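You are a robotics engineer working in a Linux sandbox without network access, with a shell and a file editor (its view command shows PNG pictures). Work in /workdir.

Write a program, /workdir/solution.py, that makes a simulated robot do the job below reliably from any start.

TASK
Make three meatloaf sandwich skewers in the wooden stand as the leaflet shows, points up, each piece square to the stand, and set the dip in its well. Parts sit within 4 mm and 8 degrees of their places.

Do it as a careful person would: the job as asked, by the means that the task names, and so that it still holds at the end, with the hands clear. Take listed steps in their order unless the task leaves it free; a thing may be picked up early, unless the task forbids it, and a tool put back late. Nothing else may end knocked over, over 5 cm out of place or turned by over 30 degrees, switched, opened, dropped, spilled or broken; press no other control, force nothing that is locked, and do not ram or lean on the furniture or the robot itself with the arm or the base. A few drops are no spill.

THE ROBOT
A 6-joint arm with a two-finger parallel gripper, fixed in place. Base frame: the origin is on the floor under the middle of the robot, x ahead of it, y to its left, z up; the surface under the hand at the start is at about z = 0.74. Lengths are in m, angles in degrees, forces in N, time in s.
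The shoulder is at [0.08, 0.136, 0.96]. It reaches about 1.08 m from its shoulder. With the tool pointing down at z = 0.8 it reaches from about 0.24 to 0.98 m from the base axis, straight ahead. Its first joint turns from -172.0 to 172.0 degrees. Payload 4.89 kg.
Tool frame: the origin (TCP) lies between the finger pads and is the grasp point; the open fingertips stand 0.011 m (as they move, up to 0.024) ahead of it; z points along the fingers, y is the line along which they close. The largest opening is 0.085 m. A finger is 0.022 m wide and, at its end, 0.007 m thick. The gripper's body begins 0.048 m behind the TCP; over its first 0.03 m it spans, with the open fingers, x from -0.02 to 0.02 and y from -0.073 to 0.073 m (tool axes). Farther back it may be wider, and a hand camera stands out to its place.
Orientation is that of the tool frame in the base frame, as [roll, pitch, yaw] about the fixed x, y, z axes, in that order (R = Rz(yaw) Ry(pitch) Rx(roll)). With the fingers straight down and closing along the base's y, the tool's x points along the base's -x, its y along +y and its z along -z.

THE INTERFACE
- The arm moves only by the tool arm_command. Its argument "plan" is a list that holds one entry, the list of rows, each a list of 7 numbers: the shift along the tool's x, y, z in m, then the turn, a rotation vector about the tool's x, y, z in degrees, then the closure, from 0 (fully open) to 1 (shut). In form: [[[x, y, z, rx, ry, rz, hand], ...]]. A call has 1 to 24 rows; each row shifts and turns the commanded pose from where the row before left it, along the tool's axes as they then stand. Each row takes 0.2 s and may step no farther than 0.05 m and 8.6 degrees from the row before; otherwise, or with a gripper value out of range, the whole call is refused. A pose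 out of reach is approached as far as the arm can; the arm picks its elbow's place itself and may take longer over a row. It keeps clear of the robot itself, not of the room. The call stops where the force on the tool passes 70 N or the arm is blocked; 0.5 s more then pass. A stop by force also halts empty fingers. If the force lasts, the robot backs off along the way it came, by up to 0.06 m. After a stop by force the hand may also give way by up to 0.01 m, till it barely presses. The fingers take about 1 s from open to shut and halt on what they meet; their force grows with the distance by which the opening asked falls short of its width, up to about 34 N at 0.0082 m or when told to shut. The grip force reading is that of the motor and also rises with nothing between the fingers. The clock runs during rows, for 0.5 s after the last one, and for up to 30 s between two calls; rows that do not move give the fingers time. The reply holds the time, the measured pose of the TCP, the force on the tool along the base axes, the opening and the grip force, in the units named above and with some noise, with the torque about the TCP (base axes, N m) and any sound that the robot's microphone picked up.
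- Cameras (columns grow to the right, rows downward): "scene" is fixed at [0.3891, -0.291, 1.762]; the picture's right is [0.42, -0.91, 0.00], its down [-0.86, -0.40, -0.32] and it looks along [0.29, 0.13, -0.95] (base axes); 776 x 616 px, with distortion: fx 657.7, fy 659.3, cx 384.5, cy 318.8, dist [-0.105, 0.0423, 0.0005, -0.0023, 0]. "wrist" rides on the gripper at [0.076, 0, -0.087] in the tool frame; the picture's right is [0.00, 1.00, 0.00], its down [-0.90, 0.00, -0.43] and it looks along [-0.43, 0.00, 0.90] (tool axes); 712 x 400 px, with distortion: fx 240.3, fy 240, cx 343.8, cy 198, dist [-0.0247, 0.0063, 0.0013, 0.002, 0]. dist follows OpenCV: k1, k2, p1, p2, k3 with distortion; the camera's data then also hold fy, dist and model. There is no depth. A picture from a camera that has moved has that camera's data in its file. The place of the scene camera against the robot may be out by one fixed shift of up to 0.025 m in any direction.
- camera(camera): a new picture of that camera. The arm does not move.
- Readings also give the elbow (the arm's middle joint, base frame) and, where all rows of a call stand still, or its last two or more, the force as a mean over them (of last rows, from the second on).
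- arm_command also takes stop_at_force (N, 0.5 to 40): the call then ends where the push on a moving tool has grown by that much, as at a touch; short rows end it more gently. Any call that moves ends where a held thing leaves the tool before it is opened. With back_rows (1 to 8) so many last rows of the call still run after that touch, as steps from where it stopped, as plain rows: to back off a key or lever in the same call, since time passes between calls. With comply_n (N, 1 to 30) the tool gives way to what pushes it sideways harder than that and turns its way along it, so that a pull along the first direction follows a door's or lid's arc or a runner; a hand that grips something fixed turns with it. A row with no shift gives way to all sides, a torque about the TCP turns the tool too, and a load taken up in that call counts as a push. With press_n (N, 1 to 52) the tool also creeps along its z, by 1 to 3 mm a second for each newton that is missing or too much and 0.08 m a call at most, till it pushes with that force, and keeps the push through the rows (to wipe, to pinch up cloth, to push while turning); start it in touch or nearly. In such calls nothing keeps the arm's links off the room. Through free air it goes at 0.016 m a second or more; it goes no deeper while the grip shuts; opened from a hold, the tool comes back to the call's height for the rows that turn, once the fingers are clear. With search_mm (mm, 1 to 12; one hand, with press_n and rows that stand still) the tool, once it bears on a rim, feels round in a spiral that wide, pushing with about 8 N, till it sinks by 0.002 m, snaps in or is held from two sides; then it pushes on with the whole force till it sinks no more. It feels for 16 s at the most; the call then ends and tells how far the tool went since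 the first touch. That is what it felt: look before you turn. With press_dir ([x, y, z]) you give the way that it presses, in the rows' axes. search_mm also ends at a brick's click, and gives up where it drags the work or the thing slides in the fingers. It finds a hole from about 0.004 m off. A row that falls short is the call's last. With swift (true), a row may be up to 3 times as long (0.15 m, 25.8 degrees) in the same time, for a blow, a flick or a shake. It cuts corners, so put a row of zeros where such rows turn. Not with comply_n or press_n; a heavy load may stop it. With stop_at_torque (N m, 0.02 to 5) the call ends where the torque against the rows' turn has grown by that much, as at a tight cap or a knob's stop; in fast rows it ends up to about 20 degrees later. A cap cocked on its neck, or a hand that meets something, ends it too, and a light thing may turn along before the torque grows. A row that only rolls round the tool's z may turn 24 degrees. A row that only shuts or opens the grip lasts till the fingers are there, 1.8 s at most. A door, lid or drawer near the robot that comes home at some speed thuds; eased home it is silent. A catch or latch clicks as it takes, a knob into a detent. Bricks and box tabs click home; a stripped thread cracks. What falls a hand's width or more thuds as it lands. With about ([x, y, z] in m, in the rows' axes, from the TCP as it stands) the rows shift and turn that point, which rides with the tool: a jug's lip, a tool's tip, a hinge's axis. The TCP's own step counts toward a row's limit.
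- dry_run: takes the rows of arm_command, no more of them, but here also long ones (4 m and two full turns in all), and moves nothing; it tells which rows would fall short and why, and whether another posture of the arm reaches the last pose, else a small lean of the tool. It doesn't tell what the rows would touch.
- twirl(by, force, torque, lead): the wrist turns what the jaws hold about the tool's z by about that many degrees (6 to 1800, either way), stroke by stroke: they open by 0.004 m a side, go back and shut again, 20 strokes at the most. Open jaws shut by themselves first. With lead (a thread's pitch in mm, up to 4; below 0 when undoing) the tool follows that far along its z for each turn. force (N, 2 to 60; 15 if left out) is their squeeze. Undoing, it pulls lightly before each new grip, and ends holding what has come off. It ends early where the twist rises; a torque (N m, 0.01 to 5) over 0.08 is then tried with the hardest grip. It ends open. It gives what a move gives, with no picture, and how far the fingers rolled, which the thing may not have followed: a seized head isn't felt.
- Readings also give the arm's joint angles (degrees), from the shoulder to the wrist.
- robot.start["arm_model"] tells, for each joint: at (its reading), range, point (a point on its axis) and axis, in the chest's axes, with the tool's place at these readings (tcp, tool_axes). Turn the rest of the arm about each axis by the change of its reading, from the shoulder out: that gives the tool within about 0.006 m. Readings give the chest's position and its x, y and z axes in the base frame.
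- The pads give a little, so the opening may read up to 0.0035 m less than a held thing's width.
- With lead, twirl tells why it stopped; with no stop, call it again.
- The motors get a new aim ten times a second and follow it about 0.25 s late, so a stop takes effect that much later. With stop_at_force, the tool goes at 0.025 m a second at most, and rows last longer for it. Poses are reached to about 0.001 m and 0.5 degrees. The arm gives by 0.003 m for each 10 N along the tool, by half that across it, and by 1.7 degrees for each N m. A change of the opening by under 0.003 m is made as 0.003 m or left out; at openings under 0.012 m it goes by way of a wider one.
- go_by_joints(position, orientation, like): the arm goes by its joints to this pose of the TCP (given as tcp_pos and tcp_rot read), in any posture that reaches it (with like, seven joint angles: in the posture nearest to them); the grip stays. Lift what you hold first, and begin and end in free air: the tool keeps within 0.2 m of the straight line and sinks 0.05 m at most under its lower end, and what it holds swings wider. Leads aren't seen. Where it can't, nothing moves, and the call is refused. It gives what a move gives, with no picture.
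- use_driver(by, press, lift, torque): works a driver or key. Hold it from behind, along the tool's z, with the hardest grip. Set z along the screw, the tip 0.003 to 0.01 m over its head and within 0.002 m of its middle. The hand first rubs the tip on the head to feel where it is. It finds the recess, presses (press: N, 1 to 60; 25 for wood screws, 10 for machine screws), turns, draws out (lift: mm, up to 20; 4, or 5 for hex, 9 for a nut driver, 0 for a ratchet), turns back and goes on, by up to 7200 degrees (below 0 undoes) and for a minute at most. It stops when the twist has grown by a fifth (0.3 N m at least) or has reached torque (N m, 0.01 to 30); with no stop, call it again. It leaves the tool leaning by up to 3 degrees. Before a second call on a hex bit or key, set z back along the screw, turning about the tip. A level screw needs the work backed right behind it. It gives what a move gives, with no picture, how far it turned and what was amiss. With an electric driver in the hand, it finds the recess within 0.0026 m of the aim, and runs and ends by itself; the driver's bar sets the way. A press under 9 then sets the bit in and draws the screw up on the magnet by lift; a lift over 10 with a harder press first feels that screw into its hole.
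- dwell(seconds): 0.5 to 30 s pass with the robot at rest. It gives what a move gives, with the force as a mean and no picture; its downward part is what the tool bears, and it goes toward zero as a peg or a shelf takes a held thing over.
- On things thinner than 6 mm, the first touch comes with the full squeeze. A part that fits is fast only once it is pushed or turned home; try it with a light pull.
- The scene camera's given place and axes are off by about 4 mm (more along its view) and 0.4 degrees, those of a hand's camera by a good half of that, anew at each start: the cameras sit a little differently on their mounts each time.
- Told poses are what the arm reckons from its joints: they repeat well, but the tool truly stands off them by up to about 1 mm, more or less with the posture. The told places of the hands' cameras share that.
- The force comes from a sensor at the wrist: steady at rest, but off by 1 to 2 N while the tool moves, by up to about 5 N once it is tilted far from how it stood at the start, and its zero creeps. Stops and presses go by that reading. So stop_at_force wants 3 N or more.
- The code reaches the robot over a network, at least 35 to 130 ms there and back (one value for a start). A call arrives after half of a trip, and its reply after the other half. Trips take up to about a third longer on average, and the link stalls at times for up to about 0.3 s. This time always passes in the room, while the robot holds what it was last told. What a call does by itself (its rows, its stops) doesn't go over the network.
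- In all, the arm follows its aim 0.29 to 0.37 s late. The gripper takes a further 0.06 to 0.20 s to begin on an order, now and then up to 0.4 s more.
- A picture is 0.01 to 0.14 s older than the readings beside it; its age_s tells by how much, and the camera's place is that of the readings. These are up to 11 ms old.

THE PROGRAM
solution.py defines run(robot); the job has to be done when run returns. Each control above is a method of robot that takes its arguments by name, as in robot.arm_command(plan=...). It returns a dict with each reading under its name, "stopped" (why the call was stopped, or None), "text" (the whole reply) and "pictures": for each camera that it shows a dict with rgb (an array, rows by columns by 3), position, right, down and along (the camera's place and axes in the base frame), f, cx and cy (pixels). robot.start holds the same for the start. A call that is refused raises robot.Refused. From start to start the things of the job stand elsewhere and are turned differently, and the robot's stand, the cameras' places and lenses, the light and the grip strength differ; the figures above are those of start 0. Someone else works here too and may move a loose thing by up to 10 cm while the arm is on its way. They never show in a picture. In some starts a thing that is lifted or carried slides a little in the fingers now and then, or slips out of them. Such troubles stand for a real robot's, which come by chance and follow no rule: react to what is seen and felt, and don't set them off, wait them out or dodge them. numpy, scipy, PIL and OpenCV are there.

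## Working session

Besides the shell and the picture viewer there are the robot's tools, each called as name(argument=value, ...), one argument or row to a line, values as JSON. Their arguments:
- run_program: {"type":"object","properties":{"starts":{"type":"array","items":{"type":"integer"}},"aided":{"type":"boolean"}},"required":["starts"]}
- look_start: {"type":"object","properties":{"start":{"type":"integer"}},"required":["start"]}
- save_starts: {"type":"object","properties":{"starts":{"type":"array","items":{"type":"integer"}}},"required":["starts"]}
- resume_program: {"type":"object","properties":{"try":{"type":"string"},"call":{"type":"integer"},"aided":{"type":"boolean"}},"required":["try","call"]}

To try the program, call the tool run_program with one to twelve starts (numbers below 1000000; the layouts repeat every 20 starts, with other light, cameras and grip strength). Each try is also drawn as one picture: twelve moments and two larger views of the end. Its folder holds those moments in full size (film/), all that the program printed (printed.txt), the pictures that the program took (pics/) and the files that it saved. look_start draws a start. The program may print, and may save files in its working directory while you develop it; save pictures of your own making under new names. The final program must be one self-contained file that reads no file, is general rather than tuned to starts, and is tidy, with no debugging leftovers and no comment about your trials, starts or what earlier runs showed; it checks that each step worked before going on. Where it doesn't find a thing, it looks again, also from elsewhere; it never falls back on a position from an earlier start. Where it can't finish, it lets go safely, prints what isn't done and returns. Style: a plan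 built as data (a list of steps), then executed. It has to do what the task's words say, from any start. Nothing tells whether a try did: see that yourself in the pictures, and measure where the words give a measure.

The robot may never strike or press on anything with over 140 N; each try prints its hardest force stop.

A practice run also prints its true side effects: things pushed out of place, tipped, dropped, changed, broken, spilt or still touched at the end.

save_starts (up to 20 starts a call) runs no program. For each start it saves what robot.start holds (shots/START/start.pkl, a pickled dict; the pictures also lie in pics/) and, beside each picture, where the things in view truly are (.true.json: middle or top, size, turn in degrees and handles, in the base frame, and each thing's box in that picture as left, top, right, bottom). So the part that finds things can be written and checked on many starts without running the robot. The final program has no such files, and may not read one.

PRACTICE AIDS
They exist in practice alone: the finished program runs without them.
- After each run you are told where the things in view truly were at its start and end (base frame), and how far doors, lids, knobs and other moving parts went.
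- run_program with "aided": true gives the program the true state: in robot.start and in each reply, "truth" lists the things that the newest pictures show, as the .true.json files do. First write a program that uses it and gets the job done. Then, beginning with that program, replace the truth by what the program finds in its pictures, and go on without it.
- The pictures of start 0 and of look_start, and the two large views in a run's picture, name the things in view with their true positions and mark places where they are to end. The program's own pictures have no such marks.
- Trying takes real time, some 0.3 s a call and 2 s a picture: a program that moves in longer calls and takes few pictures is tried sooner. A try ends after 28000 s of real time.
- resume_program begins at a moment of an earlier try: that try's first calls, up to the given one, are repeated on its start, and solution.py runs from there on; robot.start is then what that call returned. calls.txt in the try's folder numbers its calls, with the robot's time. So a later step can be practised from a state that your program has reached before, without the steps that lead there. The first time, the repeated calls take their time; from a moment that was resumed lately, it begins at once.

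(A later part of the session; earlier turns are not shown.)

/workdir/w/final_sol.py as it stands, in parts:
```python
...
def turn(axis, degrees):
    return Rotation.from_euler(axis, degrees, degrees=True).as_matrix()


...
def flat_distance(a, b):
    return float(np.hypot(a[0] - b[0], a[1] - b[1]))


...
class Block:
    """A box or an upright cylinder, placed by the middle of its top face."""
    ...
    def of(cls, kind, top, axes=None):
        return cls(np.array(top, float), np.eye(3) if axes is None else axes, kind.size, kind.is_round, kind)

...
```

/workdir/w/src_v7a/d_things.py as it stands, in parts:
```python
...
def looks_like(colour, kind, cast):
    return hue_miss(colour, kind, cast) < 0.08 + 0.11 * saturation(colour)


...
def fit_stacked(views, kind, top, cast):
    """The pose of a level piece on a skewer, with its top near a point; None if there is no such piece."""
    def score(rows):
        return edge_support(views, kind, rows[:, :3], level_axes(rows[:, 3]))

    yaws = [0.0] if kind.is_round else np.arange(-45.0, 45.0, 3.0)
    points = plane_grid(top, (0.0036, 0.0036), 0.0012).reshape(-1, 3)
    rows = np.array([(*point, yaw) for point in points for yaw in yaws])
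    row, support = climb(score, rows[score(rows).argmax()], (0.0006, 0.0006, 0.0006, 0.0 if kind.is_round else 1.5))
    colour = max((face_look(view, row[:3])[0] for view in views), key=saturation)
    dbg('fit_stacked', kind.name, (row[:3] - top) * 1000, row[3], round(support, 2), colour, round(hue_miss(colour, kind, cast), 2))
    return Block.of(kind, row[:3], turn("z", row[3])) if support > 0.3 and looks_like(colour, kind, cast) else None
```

```bash
cd /workdir && cp -r src w/src_v7b && python3 - <<'E'
p='src/d_things.py'
s=open(p).read()
old='''    return Block.of(kind, row[:3], turn("z", row[3])) if support > 0.3 and looks_like(colour, kind, cast) else None
'''
new='''    is_there = support > 0.3 + 44 * flat_distance(row, top)     # the farther off its skewer, the clearer it has to show
    return Block.of(kind, row[:3], turn("z", row[3])) if is_there and looks_like(colour, kind, cast) else None
'''
if old not in s: old=old.rstrip('\n')
assert old in s
open(p,'w').write(s.replace(old,new))
E
sh w/build.sh; python3 w/final.py && cp w/final_sol.py solution.py && wc -l solution.py && grep -c "dbg\|DBG" solution.py; cat w/dev.py | head -60
```

```text
undefined []
unused def run
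2224 lines; over 120: 0 ; over 130: 0 max 120
2223 solution.py
0

# ---- development harness
import pickle as _pk, time as _tm, traceback as _tb
np.set_printoptions(precision=4, suppress=True, linewidth=200)
_LOG=[]
def dbg(*a): print('   .',len(_LOG),*a)
class _Rec:
    def __init__(s,r): s._r=r; s.start=r.start; s.Refused=r.Refused
    def __getattr__(s,n):
        f=getattr(s._r,n)
        def g(**k):
            r=f(**k); _LOG.append((n,k,{a:b for a,b in r.items() if a!='pictures'})); return r
        return g
def _save(robot,extra=None):
    _pk.dump(dict(start={a:b for a,b in robot.start.items() if a!='pictures'},log=_LOG,extra=extra),open('log.pkl','wb'))
_run=run
_print=print
def run(robot):
    import io,builtins
    global print
    f=open('full.txt','w')
    def print(*a):
        _print(*a,file=f); f.flush()
        if not str(a[0]).startswith('   .'): _print(len(_LOG),*a)
    try: _run(_Rec(robot))
    except Exception: print(_tb.format_exc())
    finally: _save(robot)
```

run_program(
  starts=[110,111,112,113,114,115,116,117,118,119],
)

```text
start 110: the program ran to its end; ended at 979 s after 783 calls; force stops 0; side effects: none; picture: runs/032_start110/film.png
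truly, at the start (base frame, m): dip pot middle [0.657, -0.438, 0.771], turned -91.0 degrees; toast square middle [0.511, -0.039, 0.759], turned -98.0 degrees; toast square middle [0.53, 0.117, 0.759], turned 173.0 degrees; steel skewer middle [0.71, -0.131, 0.804], turned -90.0 degrees; meatloaf square middle [0.594, -0.591, 0.748], turned -176.0 degrees; tomato slice middle [0.716, -0.308, 0.757], turned 173.0 degrees; toast square middle [0.495, 0.033, 0.759], turned 78.0 degrees; toast square middle [0.595, 0.095, 0.759], turned -85.0 degrees; steel skewer middle [0.71, -0.176, 0.804], turned -90.0 degrees; meatloaf square middle [0.584, -0.398, 0.76], turned -94.0 degrees; cheese square middle [0.465, -0.281, 0.757], turned 83.0 degrees; toast square middle [0.699, 0.022, 0.759], turned -61.0 degrees; toast square middle [0.667, 0.121, 0.759], turned -118.0 degrees; steel skewer middle [0.71, -0.221, 0.804], turned -90.0 degrees; meatloaf square middle [0.727, -0.385, 0.76], turned 163.0 degrees; cucumber slice middle [0.454, -0.631, 0.745], turned -34.0 degrees
truly, at the end (base frame, m): dip pot middle [0.609, -0.312, 0.775], turned -59.0 degrees; toast square middle [0.61, -0.237, 0.823], turned 180.0 degrees; toast square middle [0.611, -0.092, 0.783], turned 91.0 degrees; steel skewer middle [0.61, -0.093, 0.808], turned -90.0 degrees; meatloaf square middle [0.61, -0.165, 0.798], turned 180.0 degrees; tomato slice middle [0.61, -0.093, 0.811], turned -109.0 degrees; toast square middle [0.61, -0.165, 0.823], turned 90.0 degrees; toast square middle [0.609, -0.165, 0.783], turned 0.0 degrees; steel skewer middle [0.609, -0.166, 0.808], turned -90.0 degrees; meatloaf square middle [0.61, -0.238, 0.798], turned -90.0 degrees; cheese square middle [0.61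, -0.165, 0.811], turned 0.0 degrees; toast square middle [0.61, -0.238, 0.783], turned -1.0 degrees; toast square middle [0.611, -0.092, 0.823], turned 179.0 degrees; steel skewer middle [0.61, -0.236, 0.808], turned -90.0 degrees; meatloaf square middle [0.61, -0.092, 0.798], turned 90.0 degrees; cucumber slice middle [0.609, -0.237, 0.811], turned 51.0 degrees
thread toast on skewer 1 as layer 1: the toast is not where it was
set the dip in its well: the dip slipped out of the fingers
The three skewers and the dip are in the stand.

start 111: the program ran to its end; ended at 1116 s after 831 calls; force stops 0; side effects: none; picture: runs/032_start111/film.png
truly, at the start (base frame, m): dip pot middle [0.542, -0.268, 0.771], turned -130.0 degrees; toast square middle [0.818, -0.115, 0.759], turned -84.0 degrees; toast square middle [0.705, 0.039, 0.759], turned -13.0 degrees; steel skewer middle [0.81, -0.181, 0.804], turned -90.0 degrees; meatloaf square middle [0.602, -0.442, 0.76], turned 81.0 degrees; tomato slice middle [0.737, -0.64, 0.745], turned -117.0 degrees; toast square middle [0.742, -0.065, 0.759], turned -102.0 degrees; toast square middle [0.776, 0.084, 0.759], turned -100.0 degrees; steel skewer middle [0.81, -0.226, 0.804], turned -90.0 degrees; meatloaf square middle [0.623, -0.27, 0.76], turned -172.0 degrees; cheese square middle [0.827, -0.628, 0.752], turned -160.0 degrees; toast square middle [0.806, -0.037, 0.759], turned -92.0 degrees; toast square middle [0.858, 0.028, 0.756], turned 175.0 degrees; steel skewer middle [0.81, -0.271, 0.804], turned -90.0 degrees; meatloaf square middle [0.702, -0.526, 0.76], turned -100.0 degrees; cucumber slice middle [0.628, -0.603, 0.757], turned 141.0 degrees
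truly, at the end (base frame, m): dip pot middle [0.709, -0.362, 0.775], turned -43.0 degrees; toast square middle [0.709, -0.142, 0.823], turned -91.0 degrees; toast square middle [0.71, -0.287, 0.783], turned -92.0 degrees; steel skewer middle [0.709, -0.142, 0.808], turned -90.0 degrees; meatloaf square middle [0.709, -0.215, 0.798], turned 0.0 degrees; tomato slice middle [0.71, -0.142, 0.811], turned -178.0 degrees; toast square middle [0.71, -0.215, 0.823], turned -90.0 degrees; toast square middle [0.71, -0.215, 0.783], turned 178.0 degrees; steel skewer middle [0.709, -0.216, 0.808], turned -89.0 degrees; meatloaf square middle [0.71, -0.143, 0.798], turned -90.0 degrees; cheese square middle [0.709, -0.215, 0.811], turned 90.0 degrees; toast square middle [0.709, -0.143, 0.783], turned 180.0 degrees; toast square middle [0.709, -0.286, 0.823], turned -90.0 degrees; steel skewer middle [0.71, -0.286, 0.808], turned -90.0 degrees; meatloaf square middle [0.71, -0.286, 0.798], turned 180.0 degrees; cucumber slice middle [0.709, -0.287, 0.811], turned -128.0 degrees
thread tomato on skewer 1 as layer 3: the hold on the tomato is too weak to carry it
The three skewers and the dip are in the stand.

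start 112: the program ran to its end; ended at 1127 s after 877 calls; force stops 0; side effects: none; picture: runs/032_start112/film.png
truly, at the start (base frame, m): dip pot middle [0.444, -0.225, 0.771], turned 18.0 degrees; toast square middle [0.568, 0.125, 0.759], turned 94.0 degrees; toast square middle [0.507, 0.195, 0.759], turned -88.0 degrees; steel skewer middle [0.71, -0.031, 0.804], turned -90.0 degrees; meatloaf square middle [0.659, -0.42, 0.76], turned -115.0 degrees; tomato slice middle [0.494, -0.519, 0.745], turned -15.0 degrees; toast square middle [0.753, 0.196, 0.758], turned -114.0 degrees; toast square middle [0.709, 0.068, 0.759], turned -103.0 degrees; steel skewer middle [0.71, -0.076, 0.804], turned -90.0 degrees; meatloaf square middle [0.707, -0.242, 0.76], turned 143.0 degrees; cheese square middle [0.743, -0.421, 0.757], turned 12.0 degrees; toast square middle [0.491, 0.004, 0.759], turned -32.0 degrees; toast square middle [0.683, 0.195, 0.759], turned -94.0 degrees; steel skewer middle [0.71, -0.121, 0.804], turned -90.0 degrees; meatloaf square middle [0.575, -0.315, 0.76], turned -157.0 degrees; cucumber slice middle [0.497, -0.15, 0.757], turned -37.0 degrees
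truly, at the end (base frame, m): dip pot middle [0.61, -0.212, 0.775], turned -60.0 degrees; toast square middle [0.61, -0.136, 0.783], turned 180.0 degrees; toast square middle [0.61, 0.007, 0.783], turned 1.0 degrees; steel skewer middle [0.61, 0.007, 0.808], turned -90.0 degrees; meatloaf square middle [0.61, -0.065, 0.798], turned -180.0 degrees; tomato slice middle [0.61, 0.007, 0.811], turned -15.0 degrees; toast square middle [0.61, -0.137, 0.823], turned -180.0 degrees; toast square middle [0.609, -0.064, 0.823], turned 180.0 degrees; steel skewer middle [0.61, -0.065, 0.808], turned -90.0 degrees; meatloaf square middle [0.61, -0.136, 0.798], turned 90.0 degrees; cheese square middle [0.61, -0.066, 0.811], turned 90.0 degrees; toast square middle [0.61, 0.008, 0.823], turned -90.0 degrees; toast square middle [0.61, -0.064, 0.783], turned 179.0 degrees; steel skewer middle [0.609, -0.138, 0.808], turned -90.0 degrees; meatloaf square middle [0.61, 0.007, 0.798], turned 0.0 degrees; cucumber slice middle [0.609, -0.137, 0.811], turned 54.0 degrees
thread meatloaf on skewer 1 as layer 2: the meatloaf slipped out of the fingers
thread meatloaf on skewer 1 as layer 2: the meatloaf is not where it was
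thread tomato on skewer 1 as layer 3: the tomato slipped out of the fingers
The three skewers and the dip are in the stand.

start 113: the program ran to its end; ended at 950 s after 750 calls; force stops 0; side effects: none; picture: runs/032_start113/film.png
truly, at the start (base frame, m): dip pot middle [0.501, -0.387, 0.771], turned -3.0 degrees; toast square middle [0.537, 0.017, 0.759], turned -172.0 degrees; toast square middle [0.592, 0.149, 0.758], turned -86.0 degrees; steel skewer middle [0.76, -0.132, 0.804], turned -90.0 degrees; meatloaf square middle [0.522, -0.202, 0.76], turned 69.0 degrees; tomato slice middle [0.791, -0.579, 0.745], turned -175.0 degrees; toast square middle [0.666, 0.026, 0.759], turned -9.0 degrees; toast square middle [0.805, 0.12, 0.757], turned -5.0 degrees; steel skewer middle [0.76, -0.177, 0.804], turned -90.0 degrees; meatloaf square middle [0.577, -0.436, 0.76], turned 65.0 degrees; cheese square middle [0.759, -0.301, 0.757], turned -7.0 degrees; toast square middle [0.762, -0.024, 0.759], turned 67.0 degrees; toast square middle [0.553, -0.051, 0.759], turned 93.0 degrees; steel skewer middle [0.76, -0.222, 0.804], turned -90.0 degrees; meatloaf square middle [0.659, -0.428, 0.76], turned 24.0 degrees; cucumber slice middle [0.591, -0.644, 0.745], turned 133.0 degrees
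truly, at the end (base frame, m): dip pot middle [0.659, -0.314, 0.775], turned -87.0 degrees; toast square middle [0.66, -0.238, 0.783], turned 180.0 degrees; toast square middle [0.66, -0.165, 0.823], turned -90.0 degrees; steel skewer middle [0.66, -0.093, 0.808], turned -90.0 degrees; meatloaf square middle [0.661, -0.093, 0.798], turned 0.0 degrees; tomato slice middle [0.66, -0.093, 0.811], turned -85.0 degrees; toast square middle [0.66, -0.093, 0.783], turned -90.0 degrees; toast square middle [0.66, -0.237, 0.823], turned -90.0 degrees; steel skewer middle [0.66, -0.165, 0.808], turned -90.0 degrees; meatloaf square middle [0.66, -0.237, 0.798], turned 0.0 degrees; cheese square middle [0.66, -0.165, 0.811], turned -90.0 degrees; toast square middle [0.66, -0.165, 0.783], turned -1.0 degrees; toast square middle [0.66, -0.093, 0.823], turned 180.0 degrees; steel skewer middle [0.659, -0.238, 0.808], turned -90.0 degrees; meatloaf square middle [0.66, -0.166, 0.798], turned 89.0 degrees; cucumber slice middle [0.66, -0.237, 0.811], turned -143.0 degrees
The three skewers and the dip are in the stand.

start 114: the program ran to its end; ended at 911 s after 758 calls; force stops 0; side effects: none; picture: runs/032_start114/film.png
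truly, at the start (base frame, m): dip pot middle [0.434, -0.205, 0.771], turned 28.0 degrees; toast square middle [0.563, 0.189, 0.759], turned 168.0 degrees; toast square middle [0.495, 0.22, 0.759], turned -8.0 degrees; steel skewer middle [0.66, 0.018, 0.804], turned -90.0 degrees; meatloaf square middle [0.391, -0.367, 0.76], turned 119.0 degrees; tomato slice middle [0.563, -0.41, 0.755], turned 161.0 degrees; toast square middle [0.663, 0.163, 0.759], turned 158.0 degrees; toast square middle [0.552, 0.302, 0.757], turned -5.0 degrees; steel skewer middle [0.66, -0.027, 0.804], turned -90.0 degrees; meatloaf square middle [0.545, -0.273, 0.76], turned -84.0 degrees; cheese square middle [0.617, -0.294, 0.757], turned -67.0 degrees; toast square middle [0.699, 0.244, 0.759], turned 91.0 degrees; toast square middle [0.633, 0.245, 0.759], turned -94.0 degrees; steel skewer middle [0.66, -0.072, 0.804], turned -90.0 degrees; meatloaf square middle [0.658, -0.443, 0.748], turned 31.0 degrees; cucumber slice middle [0.48, -0.383, 0.757], turned 88.0 degrees
truly, at the end (base frame, m): dip pot middle [0.561, -0.163, 0.775], turned 102.0 degrees; toast square middle [0.56, 0.057, 0.823], turned 90.0 degrees; toast square middle [0.56, -0.087, 0.783], turned -91.0 degrees; steel skewer middle [0.561, 0.057, 0.808], turned -90.0 degrees; meatloaf square middle [0.56, -0.016, 0.798], turned 179.0 degrees; tomato slice middle [0.56, 0.058, 0.811], turned 180.0 degrees; toast square middle [0.56, -0.014, 0.823], turned 90.0 degrees; toast square middle [0.56, -0.086, 0.823], turned 0.0 degrees; steel skewer middle [0.559, -0.015, 0.808], turned -91.0 degrees; meatloaf square middle [0.56, 0.058, 0.798], turned 0.0 degrees; cheese square middle [0.56, -0.015, 0.811],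 turned 0.0 degrees; toast square middle [0.561, 0.056, 0.783], turned 180.0 degrees; toast square middle [0.56, -0.015, 0.783], turned -180.0 degrees; steel skewer middle [0.56, -0.087, 0.808], turned -91.0 degrees; meatloaf square middle [0.559, -0.087, 0.798], turned 0.0 degrees; cucumber slice middle [0.56, -0.086, 0.811], turned 8.0 degrees
The three skewers and the dip are in the stand.

start 115: the program ran to its end; ended at 870 s after 737 calls; force stops 0; side effects: none; picture: runs/032_start115/film.png
truly, at the start (base frame, m): dip pot middle [0.675, -0.525, 0.765], turned -91.0 degrees; toast square middle [0.748, 0.155, 0.759], turned 165.0 degrees; toast square middle [0.699, -0.025, 0.759], turned -110.0 degrees; steel skewer middle [0.71, -0.081, 0.804], turned -90.0 degrees; meatloaf square middle [0.611, -0.407, 0.76], turned -67.0 degrees; tomato slice middle [0.526, -0.579, 0.745], turned -96.0 degrees; toast square middle [0.499, -0.065, 0.759], turned -70.0 degrees; toast square middle [0.595, 0.145, 0.759], turned -85.0 degrees; steel skewer middle [0.71, -0.126, 0.804], turned -90.0 degrees; meatloaf square middle [0.444, -0.5, 0.76], turned 77.0 degrees; cheese square middle [0.745, -0.465, 0.757], turned -66.0 degrees; toast square middle [0.524, 0.112, 0.759], turned 57.0 degrees; toast square middle [0.725, 0.065, 0.759], turned -87.0 degrees; steel skewer middle [0.71, -0.171, 0.804], turned -90.0 degrees; meatloaf square middle [0.727, -0.234, 0.76], turned 83.0 degrees; cucumber slice middle [0.522, -0.493, 0.757], turned 31.0 degrees
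truly, at the end (base frame, m): dip pot middle [0.61, -0.262, 0.775], turned -16.0 degrees; toast square middle [0.61, -0.186, 0.783], turned 91.0 degrees; toast square middle [0.61, -0.187, 0.823], turned -180.0 degrees; steel skewer middle [0.609, -0.043, 0.808], turned -90.0 degrees; meatloaf square middle [0.611, -0.116, 0.798], turned 0.0 degrees; tomato slice middle [0.61, -0.042, 0.811], turned 173.0 degrees; toast square middle [0.61, -0.043, 0.823], turned 0.0 degrees; toast square middle [0.61, -0.115, 0.783], turned 0.0 degrees; steel skewer middle [0.611, -0.114, 0.808], turned -90.0 degrees; meatloaf square middle [0.611, -0.043, 0.798], turned 0.0 degrees; cheese square middle [0.611, -0.114, 0.811], turned 0.0 degrees; toast square middle [0.61, -0.115, 0.823], turned 0.0 degrees; toast square middle [0.61, -0.042, 0.783], turned 0.0 degrees; steel skewer middle [0.61, -0.186, 0.808], turned -90.0 degrees; meatloaf square middle [0.61, -0.187, 0.798], turned 90.0 degrees; cucumber slice middle [0.61, -0.185, 0.811], turned -52.0 degrees
The three skewers and the dip are in the stand.

start 116: the program ran to its end; ended at 902 s after 749 calls; force stops 0; side effects: none; picture: runs/032_start116/film.png
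truly, at the start (base frame, m): dip pot middle [0.534, -0.279, 0.771], turned -19.0 degrees; toast square middle [0.588, 0.138, 0.759], turned -173.0 degrees; toast square middle [0.571, -0.008, 0.759], turned -179.0 degrees; steel skewer middle [0.76, -0.031, 0.804], turned -90.0 degrees; meatloaf square middle [0.783, -0.486, 0.748], turned 80.0 degrees; tomato slice middle [0.671, -0.484, 0.745], turned 54.0 degrees; toast square middle [0.772, 0.037, 0.759], turned 78.0 degrees; toast square middle [0.662, 0.181, 0.759], turned 91.0 degrees; steel skewer middle [0.76, -0.076, 0.804], turned -90.0 degrees; meatloaf square middle [0.581, -0.484, 0.754], turned -25.0 degrees; cheese square middle [0.745, -0.265, 0.757], turned -168.0 degrees; toast square middle [0.697, 0.092, 0.759], turned 128.0 degrees; toast square middle [0.786, 0.197, 0.759], turned 158.0 degrees; steel skewer middle [0.76, -0.121, 0.804], turned -90.0 degrees; meatloaf square middle [0.663, -0.341, 0.76], turned -93.0 degrees; cucumber slice middle [0.491, -0.426, 0.757], turned -66.0 degrees
truly, at the end (base frame, m): dip pot middle [0.66, -0.214, 0.775], turned -103.0 degrees; toast square middle [0.661, -0.137, 0.783], turned -90.0 degrees; toast square middle [0.661, -0.065, 0.783], turned -90.0 degrees; steel skewer middle [0.66, 0.007, 0.808], turned -90.0 degrees; meatloaf square middle [0.66, -0.137, 0.798], turned 90.0 degrees; tomato slice middle [0.66, 0.007, 0.811], turned 126.0 degrees; toast square middle [0.66, -0.064, 0.823], turned 0.0 degrees; toast square middle [0.661, 0.008, 0.783], turned -178.0 degrees; steel skewer middle [0.66, -0.065, 0.808], turned -90.0 degrees; meatloaf square middle [0.66, -0.065, 0.798], turned -90.0 degrees; cheese square middle [0.661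, -0.065, 0.811], turned -90.0 degrees; toast square middle [0.661, -0.137, 0.823], turned -180.0 degrees; toast square middle [0.66, 0.008, 0.823], turned 90.0 degrees; steel skewer middle [0.66, -0.137, 0.808], turned -90.0 degrees; meatloaf square middle [0.66, 0.008, 0.798], turned -180.0 degrees; cucumber slice middle [0.66, -0.137, 0.811], turned 18.0 degrees
The three skewers and the dip are in the stand.

start 117: the program ran to its end; ended at 883 s after 701 calls; force stops 0; side effects: none; picture: runs/032_start117/film.png
truly, at the start (base frame, m): dip pot middle [0.765, -0.326, 0.771], turned 84.0 degrees; toast square middle [0.578, -0.054, 0.759], turned 84.0 degrees; toast square middle [0.786, 0.104, 0.759], turned 85.0 degrees; steel skewer middle [0.76, -0.081, 0.804], turned -90.0 degrees; meatloaf square middle [0.753, -0.416, 0.76], turned 29.0 degrees; tomato slice middle [0.603, -0.503, 0.757], turned 140.0 degrees; toast square middle [0.535, 0.097, 0.759], turned -51.0 degrees; toast square middle [0.679, 0.166, 0.759], turned 120.0 degrees; steel skewer middle [0.76, -0.126, 0.804], turned -90.0 degrees; meatloaf square middle [0.505, -0.162, 0.76], turned 54.0 degrees; cheese square middle [0.665, -0.421, 0.757], turned 9.0 degrees; toast square middle [0.743, -0.014, 0.759], turned 74.0 degrees; toast square middle [0.806, 0.176, 0.757], turned -44.0 degrees; steel skewer middle [0.76, -0.171, 0.804], turned -90.0 degrees; meatloaf square middle [0.736, -0.55, 0.748], turned -174.0 degrees; cucumber slice middle [0.494, -0.292, 0.757], turned 104.0 degrees
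truly, at the end (base frame, m): dip pot middle [0.659, -0.262, 0.775], turned 158.0 degrees; toast square middle [0.66, -0.187, 0.783], turned 0.0 degrees; toast square middle [0.66, -0.115, 0.783], turned 0.0 degrees; steel skewer middle [0.66, -0.043, 0.808], turned -91.0 degrees; meatloaf square middle [0.66, -0.114, 0.798], turned 91.0 degrees; tomato slice middle [0.66, -0.043, 0.811], turned 54.0 degrees; toast square middle [0.661, -0.188, 0.823], turned 0.0 degrees; toast square middle [0.66, -0.115, 0.823], turned -180.0 degrees; steel skewer middle [0.659, -0.116, 0.808], turned -91.0 degrees; meatloaf square middle [0.659, -0.187, 0.798], turned -1.0 degrees; cheese square middle [0.661, -0.116, 0.811], turned 90.0 degrees; toast square middle [0.661, -0.042, 0.823], turned 0.0 degrees; toast square middle [0.66, -0.043, 0.783], turned -90.0 degrees; steel skewer middle [0.66, -0.187, 0.808], turned -91.0 degrees; meatloaf square middle [0.66, -0.043, 0.798], turned -90.0 degrees; cucumber slice middle [0.66, -0.187, 0.811], turned 22.0 degrees
The three skewers and the dip are in the stand.

start 118: the program ran to its end; ended at 1010 s after 767 calls; force stops 0; side effects: none; picture: runs/032_start118/film.png
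truly, at the start (base frame, m): dip pot middle [0.552, -0.31, 0.771], turned -99.0 degrees; toast square middle [0.661, 0.0, 0.759], turned -111.0 degrees; toast square middle [0.587, 0.154, 0.756], turned -118.0 degrees; steel skewer middle [0.81, -0.131, 0.804], turned -90.0 degrees; meatloaf square middle [0.542, -0.467, 0.76], turned 11.0 degrees; tomato slice middle [0.687, -0.445, 0.757], turned 25.0 degrees; toast square middle [0.62, -0.093, 0.759], turned 132.0 degrees; toast square middle [0.686, 0.148, 0.758], turned 24.0 degrees; steel skewer middle [0.81, -0.176, 0.804], turned -90.0 degrees; meatloaf square middle [0.801, -0.284, 0.76], turned -135.0 degrees; cheese square middle [0.811, -0.446, 0.757], turned -3.0 degrees; toast square middle [0.786, 0.119, 0.759], turned -121.0 degrees; toast square middle [0.815, -0.064, 0.759], turned 177.0 degrees; steel skewer middle [0.81, -0.221, 0.804], turned -90.0 degrees; meatloaf square middle [0.592, -0.24, 0.76], turned -158.0 degrees; cucumber slice middle [0.815, -0.629, 0.745], turned -109.0 degrees
truly, at the end (base frame, m): dip pot middle [0.71, -0.313, 0.775], turned -18.0 degrees; toast square middle [0.71, -0.092, 0.783], turned -180.0 degrees; toast square middle [0.71, -0.237, 0.783], turned 180.0 degrees; steel skewer middle [0.71, -0.093, 0.808], turned -90.0 degrees; meatloaf square middle [0.71, -0.165, 0.798], turned 90.0 degrees; tomato slice middle [0.71, -0.092, 0.811], turned 102.0 degrees; toast square middle [0.711, -0.164, 0.823], turned 180.0 degrees; toast square middle [0.711, -0.164, 0.783], turned 90.0 degrees; steel skewer middle [0.71, -0.165, 0.808], turned -90.0 degrees; meatloaf square middle [0.711, -0.236, 0.798], turned -180.0 degrees; cheese square middle [0.71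, -0.165, 0.811], turned -90.0 degrees; toast square middle [0.71, -0.092, 0.823], turned -180.0 degrees; toast square middle [0.71, -0.236, 0.823], turned 90.0 degrees; steel skewer middle [0.709, -0.237, 0.808], turned -90.0 degrees; meatloaf square middle [0.71, -0.092, 0.798], turned -90.0 degrees; cucumber slice middle [0.71, -0.236, 0.811], turned 176.0 degrees
thread meatloaf on skewer 1 as layer 2: the meatloaf slipped out of the fingers
The three skewers and the dip are in the stand.

start 119: the program ran to its end; ended at 966 s after 717 calls; force stops 0; side effects: none; picture: runs/032_start119/film.png
truly, at the start (base frame, m): dip pot middle [0.847, -0.429, 0.771], turned -63.0 degrees; toast square middle [0.721, 0.255, 0.756], turned 99.0 degrees; toast square middle [0.623, 0.216, 0.759], turned -137.0 degrees; steel skewer middle [0.81, -0.032, 0.804], turned -90.0 degrees; meatloaf square middle [0.797, -0.196, 0.76], turned 48.0 degrees; tomato slice middle [0.812, -0.319, 0.757], turned -13.0 degrees; toast square middle [0.741, 0.182, 0.759], turned 56.0 degrees; toast square middle [0.806, 0.089, 0.759], turned 71.0 degrees; steel skewer middle [0.81, -0.077, 0.804], turned -90.0 degrees; meatloaf square middle [0.739, -0.495, 0.748], turned 63.0 degrees; cheese square middle [0.646, -0.499, 0.745], turned 92.0 degrees; toast square middle [0.597, 0.043, 0.759], turned 34.0 degrees; toast square middle [0.834, 0.235, 0.759], turned 53.0 degrees; steel skewer middle [0.81, -0.122, 0.804], turned -90.0 degrees; meatloaf square middle [0.567, -0.113, 0.76], turned -67.0 degrees; cucumber slice middle [0.562, -0.397, 0.757], turned 110.0 degrees
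truly, at the end (base frame, m): dip pot middle [0.71, -0.214, 0.775], turned 11.0 degrees; toast square middle [0.709, -0.136, 0.823], turned 90.0 degrees; toast square middle [0.71, -0.065, 0.823], turned -90.0 degrees; steel skewer middle [0.71, 0.007, 0.808], turned -90.0 degrees; meatloaf square middle [0.711, -0.066, 0.798], turned 90.0 degrees; tomato slice middle [0.711, 0.007, 0.811], turned -99.0 degrees; toast square middle [0.71, 0.008, 0.783], turned 0.0 degrees; toast square middle [0.71, -0.065, 0.783], turned 0.0 degrees; steel skewer middle [0.71, -0.065, 0.808], turned -90.0 degrees; meatloaf square middle [0.71, -0.137, 0.798], turned 0.0 degrees; cheese square middle [0.71, -0.066, 0.811], turned 180.0 degrees; toast square middle [0.71, -0.136, 0.783], turned 90.0 degrees; toast square middle [0.709, 0.006, 0.823], turned 0.0 degrees; steel skewer middle [0.71, -0.137, 0.808], turned -90.0 degrees; meatloaf square middle [0.711, 0.007, 0.798], turned 0.0 degrees; cucumber slice middle [0.709, -0.137, 0.811], turned 29.0 degrees
The three skewers and the dip are in the stand.
```

View /workdir/runs/032_start112/film.png

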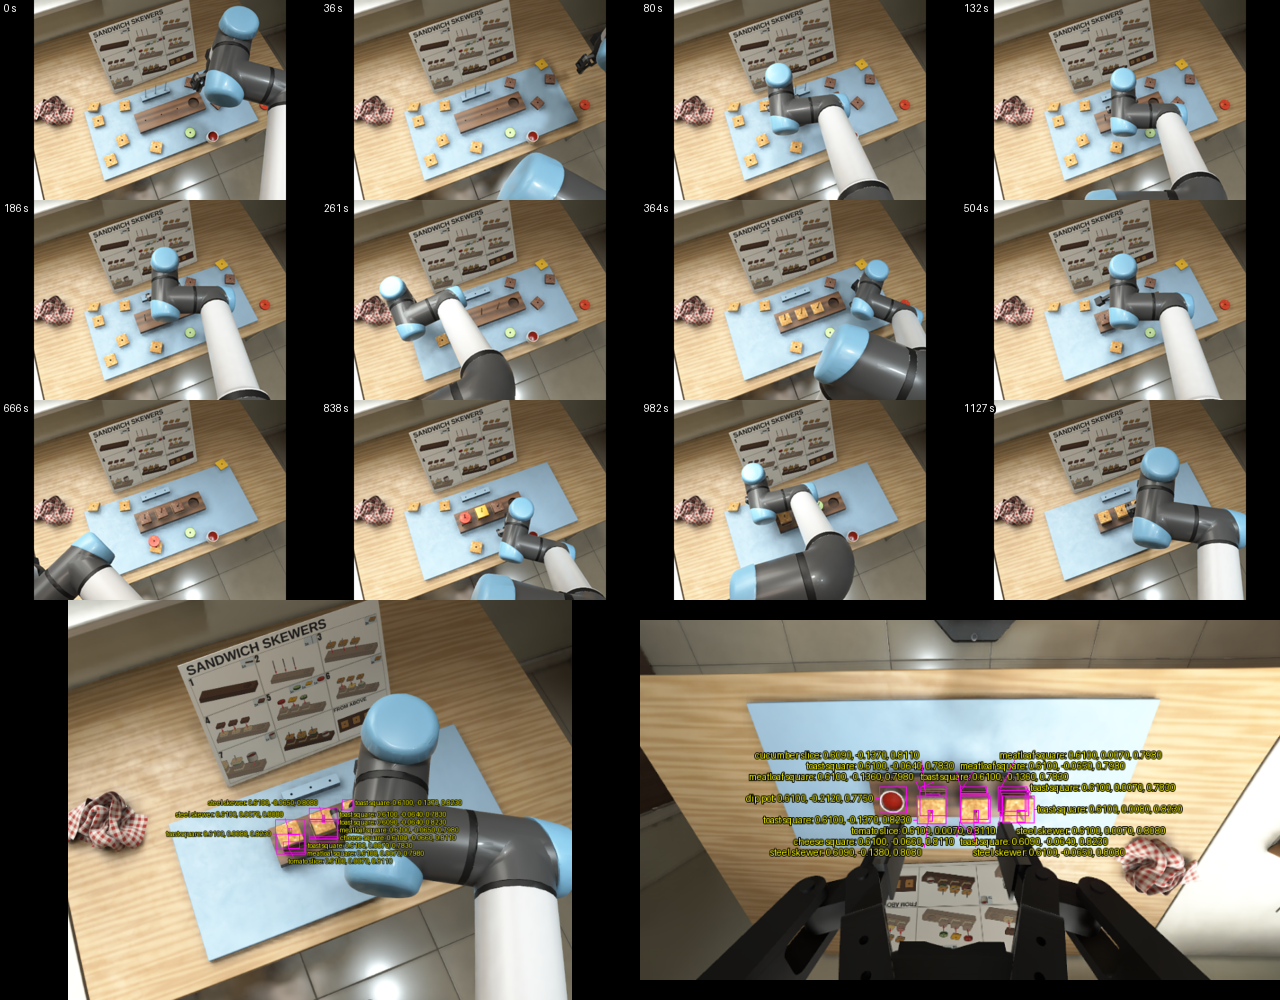

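```bash
cd /workdir && ls runs/032_start110 && for s in 110 111 112 113 114 115 116 117 118 119; do cmp solution.py runs/032_start$s/solution.py && echo same $s; done; grep -n "#" solution.py | grep -v "^[0-9]*:# ----" | cut -c1-150; grep -n "open(\|pickle\|truth\|import " solution.py
```

```text
calls.txt
film
film.png
pics
printed.txt
solution.py
same 110
same 111
same 112
same 113
same 114
same 115
same 116
same 117
same 118
same 119
29:    grips: tuple            # openings for a hold that leaves no dent, the lightest first
30:    hues: tuple = ()        # of its face in glare and in shade, as log(red / green), log(blue / green)
31:    ease: float = 0.0       # how much wider those openings are for a hand twice as strong as the weakest
32:    slant: float = 7.0      # largest slant in the fingers with which it can be put in its place
47:LAYERS = ((TOAST,) * 3, (MEATLOAF,) * 3, (TOMATO, CHEESE, CUCUMBER), (TOAST,) * 3)     # from the end without the well
49:TABLE_Z = 0.74                      # first guess only; heights are measured from the stand
52:BOARD_MARGIN = 0.22                 # what lies farther from the board is not part of the job
54:DIP_RIM = 0.0208                    # radius of the middle of the pot's rim
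56:SKEWER_LEAN = 0.045                 # largest slope that the play of a hole allows
60:STAND_HOLES = (0.112, 0.040, -0.032)    # along the stand from its middle, as on the leaflet
184:        self.screens = ()           # level blocks that hide what lies lower behind them
826:    is_there = support > 0.3 + 44 * flat_distance(row, top)     # the farther off its skewer, the clearer it has to show
832:STEEP = 42.0                        # tilt from which on a piece cannot be lifted along its own axis
916:ROD_SECTION = 0.0012 * np.array([-3, -1, 0, 1, 3])      # beside it, on it, beside it
917:UPRIGHT = 0.98                                          # upward part of the direction of a skewer that stands
1055:PALM = 0.048                        # behind the TCP
1058:ARM_SPAN = 0.802                    # shoulder to wrist with the elbow still a little bent
1061:FIRM = 2.0                          # grip force that is enough for food, which dents from 7 N on
1062:WEAKEST = 18.0                      # grip force of a weak hand that is told to shut
1065:HOVER = 0.032                       # over a thing, before taking it and after leaving it
1163:        self.load = None            # what is held, as a Block in the tool frame
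1235:                self.set_opening(kind.width + 0.004)        # the jaws make no small changes
1347:LOOK_HEIGHT = 0.130                 # of the TCP over the stand: a held piece clears the skewers
1349:SURVEYS = (                         # TCP places from the middle of the stand; later sets fill the gaps
1353:CALIBRATION_POSES = (               # x, y, z from the middle hole; yaw, pitch
1356:ROUND_SKEWER = ((-0.06, -0.085), (-0.065, 0.0), (-0.06, 0.085))    # camera places from what is looked at
1361:ROUND_STRAY = ((0.035, -0.05), (-0.035, -0.05), (-0.035, 0.05), (0.035, 0.05))     # along it and across it
1362:LANE = 0.095                        # from the middle of the stand, where things are carried along it
1364:CREEP = 0.0012                      # row length where a touch would dent something
1365:SKEWER_GRIP = 0.032                 # below its point
1369:                key=lambda probe: np.hypot(probe[0], 1.8 * probe[1]))    # along the pads and across them
1372:EDGE_SHIFTS = sorted(0.001 * np.arange(-7, 8), key=abs)     # across a piece that stands on its edge
1382:    back: np.ndarray        # the way from there to where the fingers are well clear of the thing
1398:        self.things = []                                # the loose ones
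1399:        self.unfound = 0                                # how many the last full search did not find
1400:        self.twist = 0                                  # turn of the jaws on round things, new for each try
1401:        self.racked = RACK_SLOTS                        # slots of the rack that hold a skewer
1402:        self.shafts = {}                                # skewers in the stand, by place
1403:        self.stacks = [[] for _ in STAND_HOLES]         # the pieces on each, as last seen
1404:        self.shaken = False                             # whether the hand has been among the stacks since then
1406:    # ---- room to move
1485:    # ---- looking
1634:    # ---- taking and leaving things
1678:            level = np.degrees(np.arctan2(thing.axes[2, 1], thing.axes[2, 0]))      # with the jaws at equal height
1841:                    hand.load.top = hand.load.top - hand.axes.T @ UP * foot()[2]       # it hangs lower than was noted
1856:    # ---- step: find the stand and calibrate the camera on it
1886:    # ---- step: map the board
1907:    # ---- step: stand a skewer in the stand
1924:        slope = axes[:2, 0] * (shaft.slope @ axes[:2, 0])      # the jaws take out the rest of the lean
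1967:        skewer.top = skewer.top + UP * max(0.0, SKEWER.width / 2 - gap)        # its shadow makes it seem lower
2037:    # ---- step: thread a piece
2081:        hand.load = None                                    # the skewer keeps it from here on
2131:    # ---- step: set the dip in its well
2153:    # ---- step: take the hand away
7:from copy import copy
8:from dataclasses import dataclass
9:from functools import lru_cache
10:from itertools import product
11:from typing import Callable
13:import cv2
14:import numpy as np
15:from scipy import ndimage, optimize
16:from scipy.spatial.transform import Rotation
```

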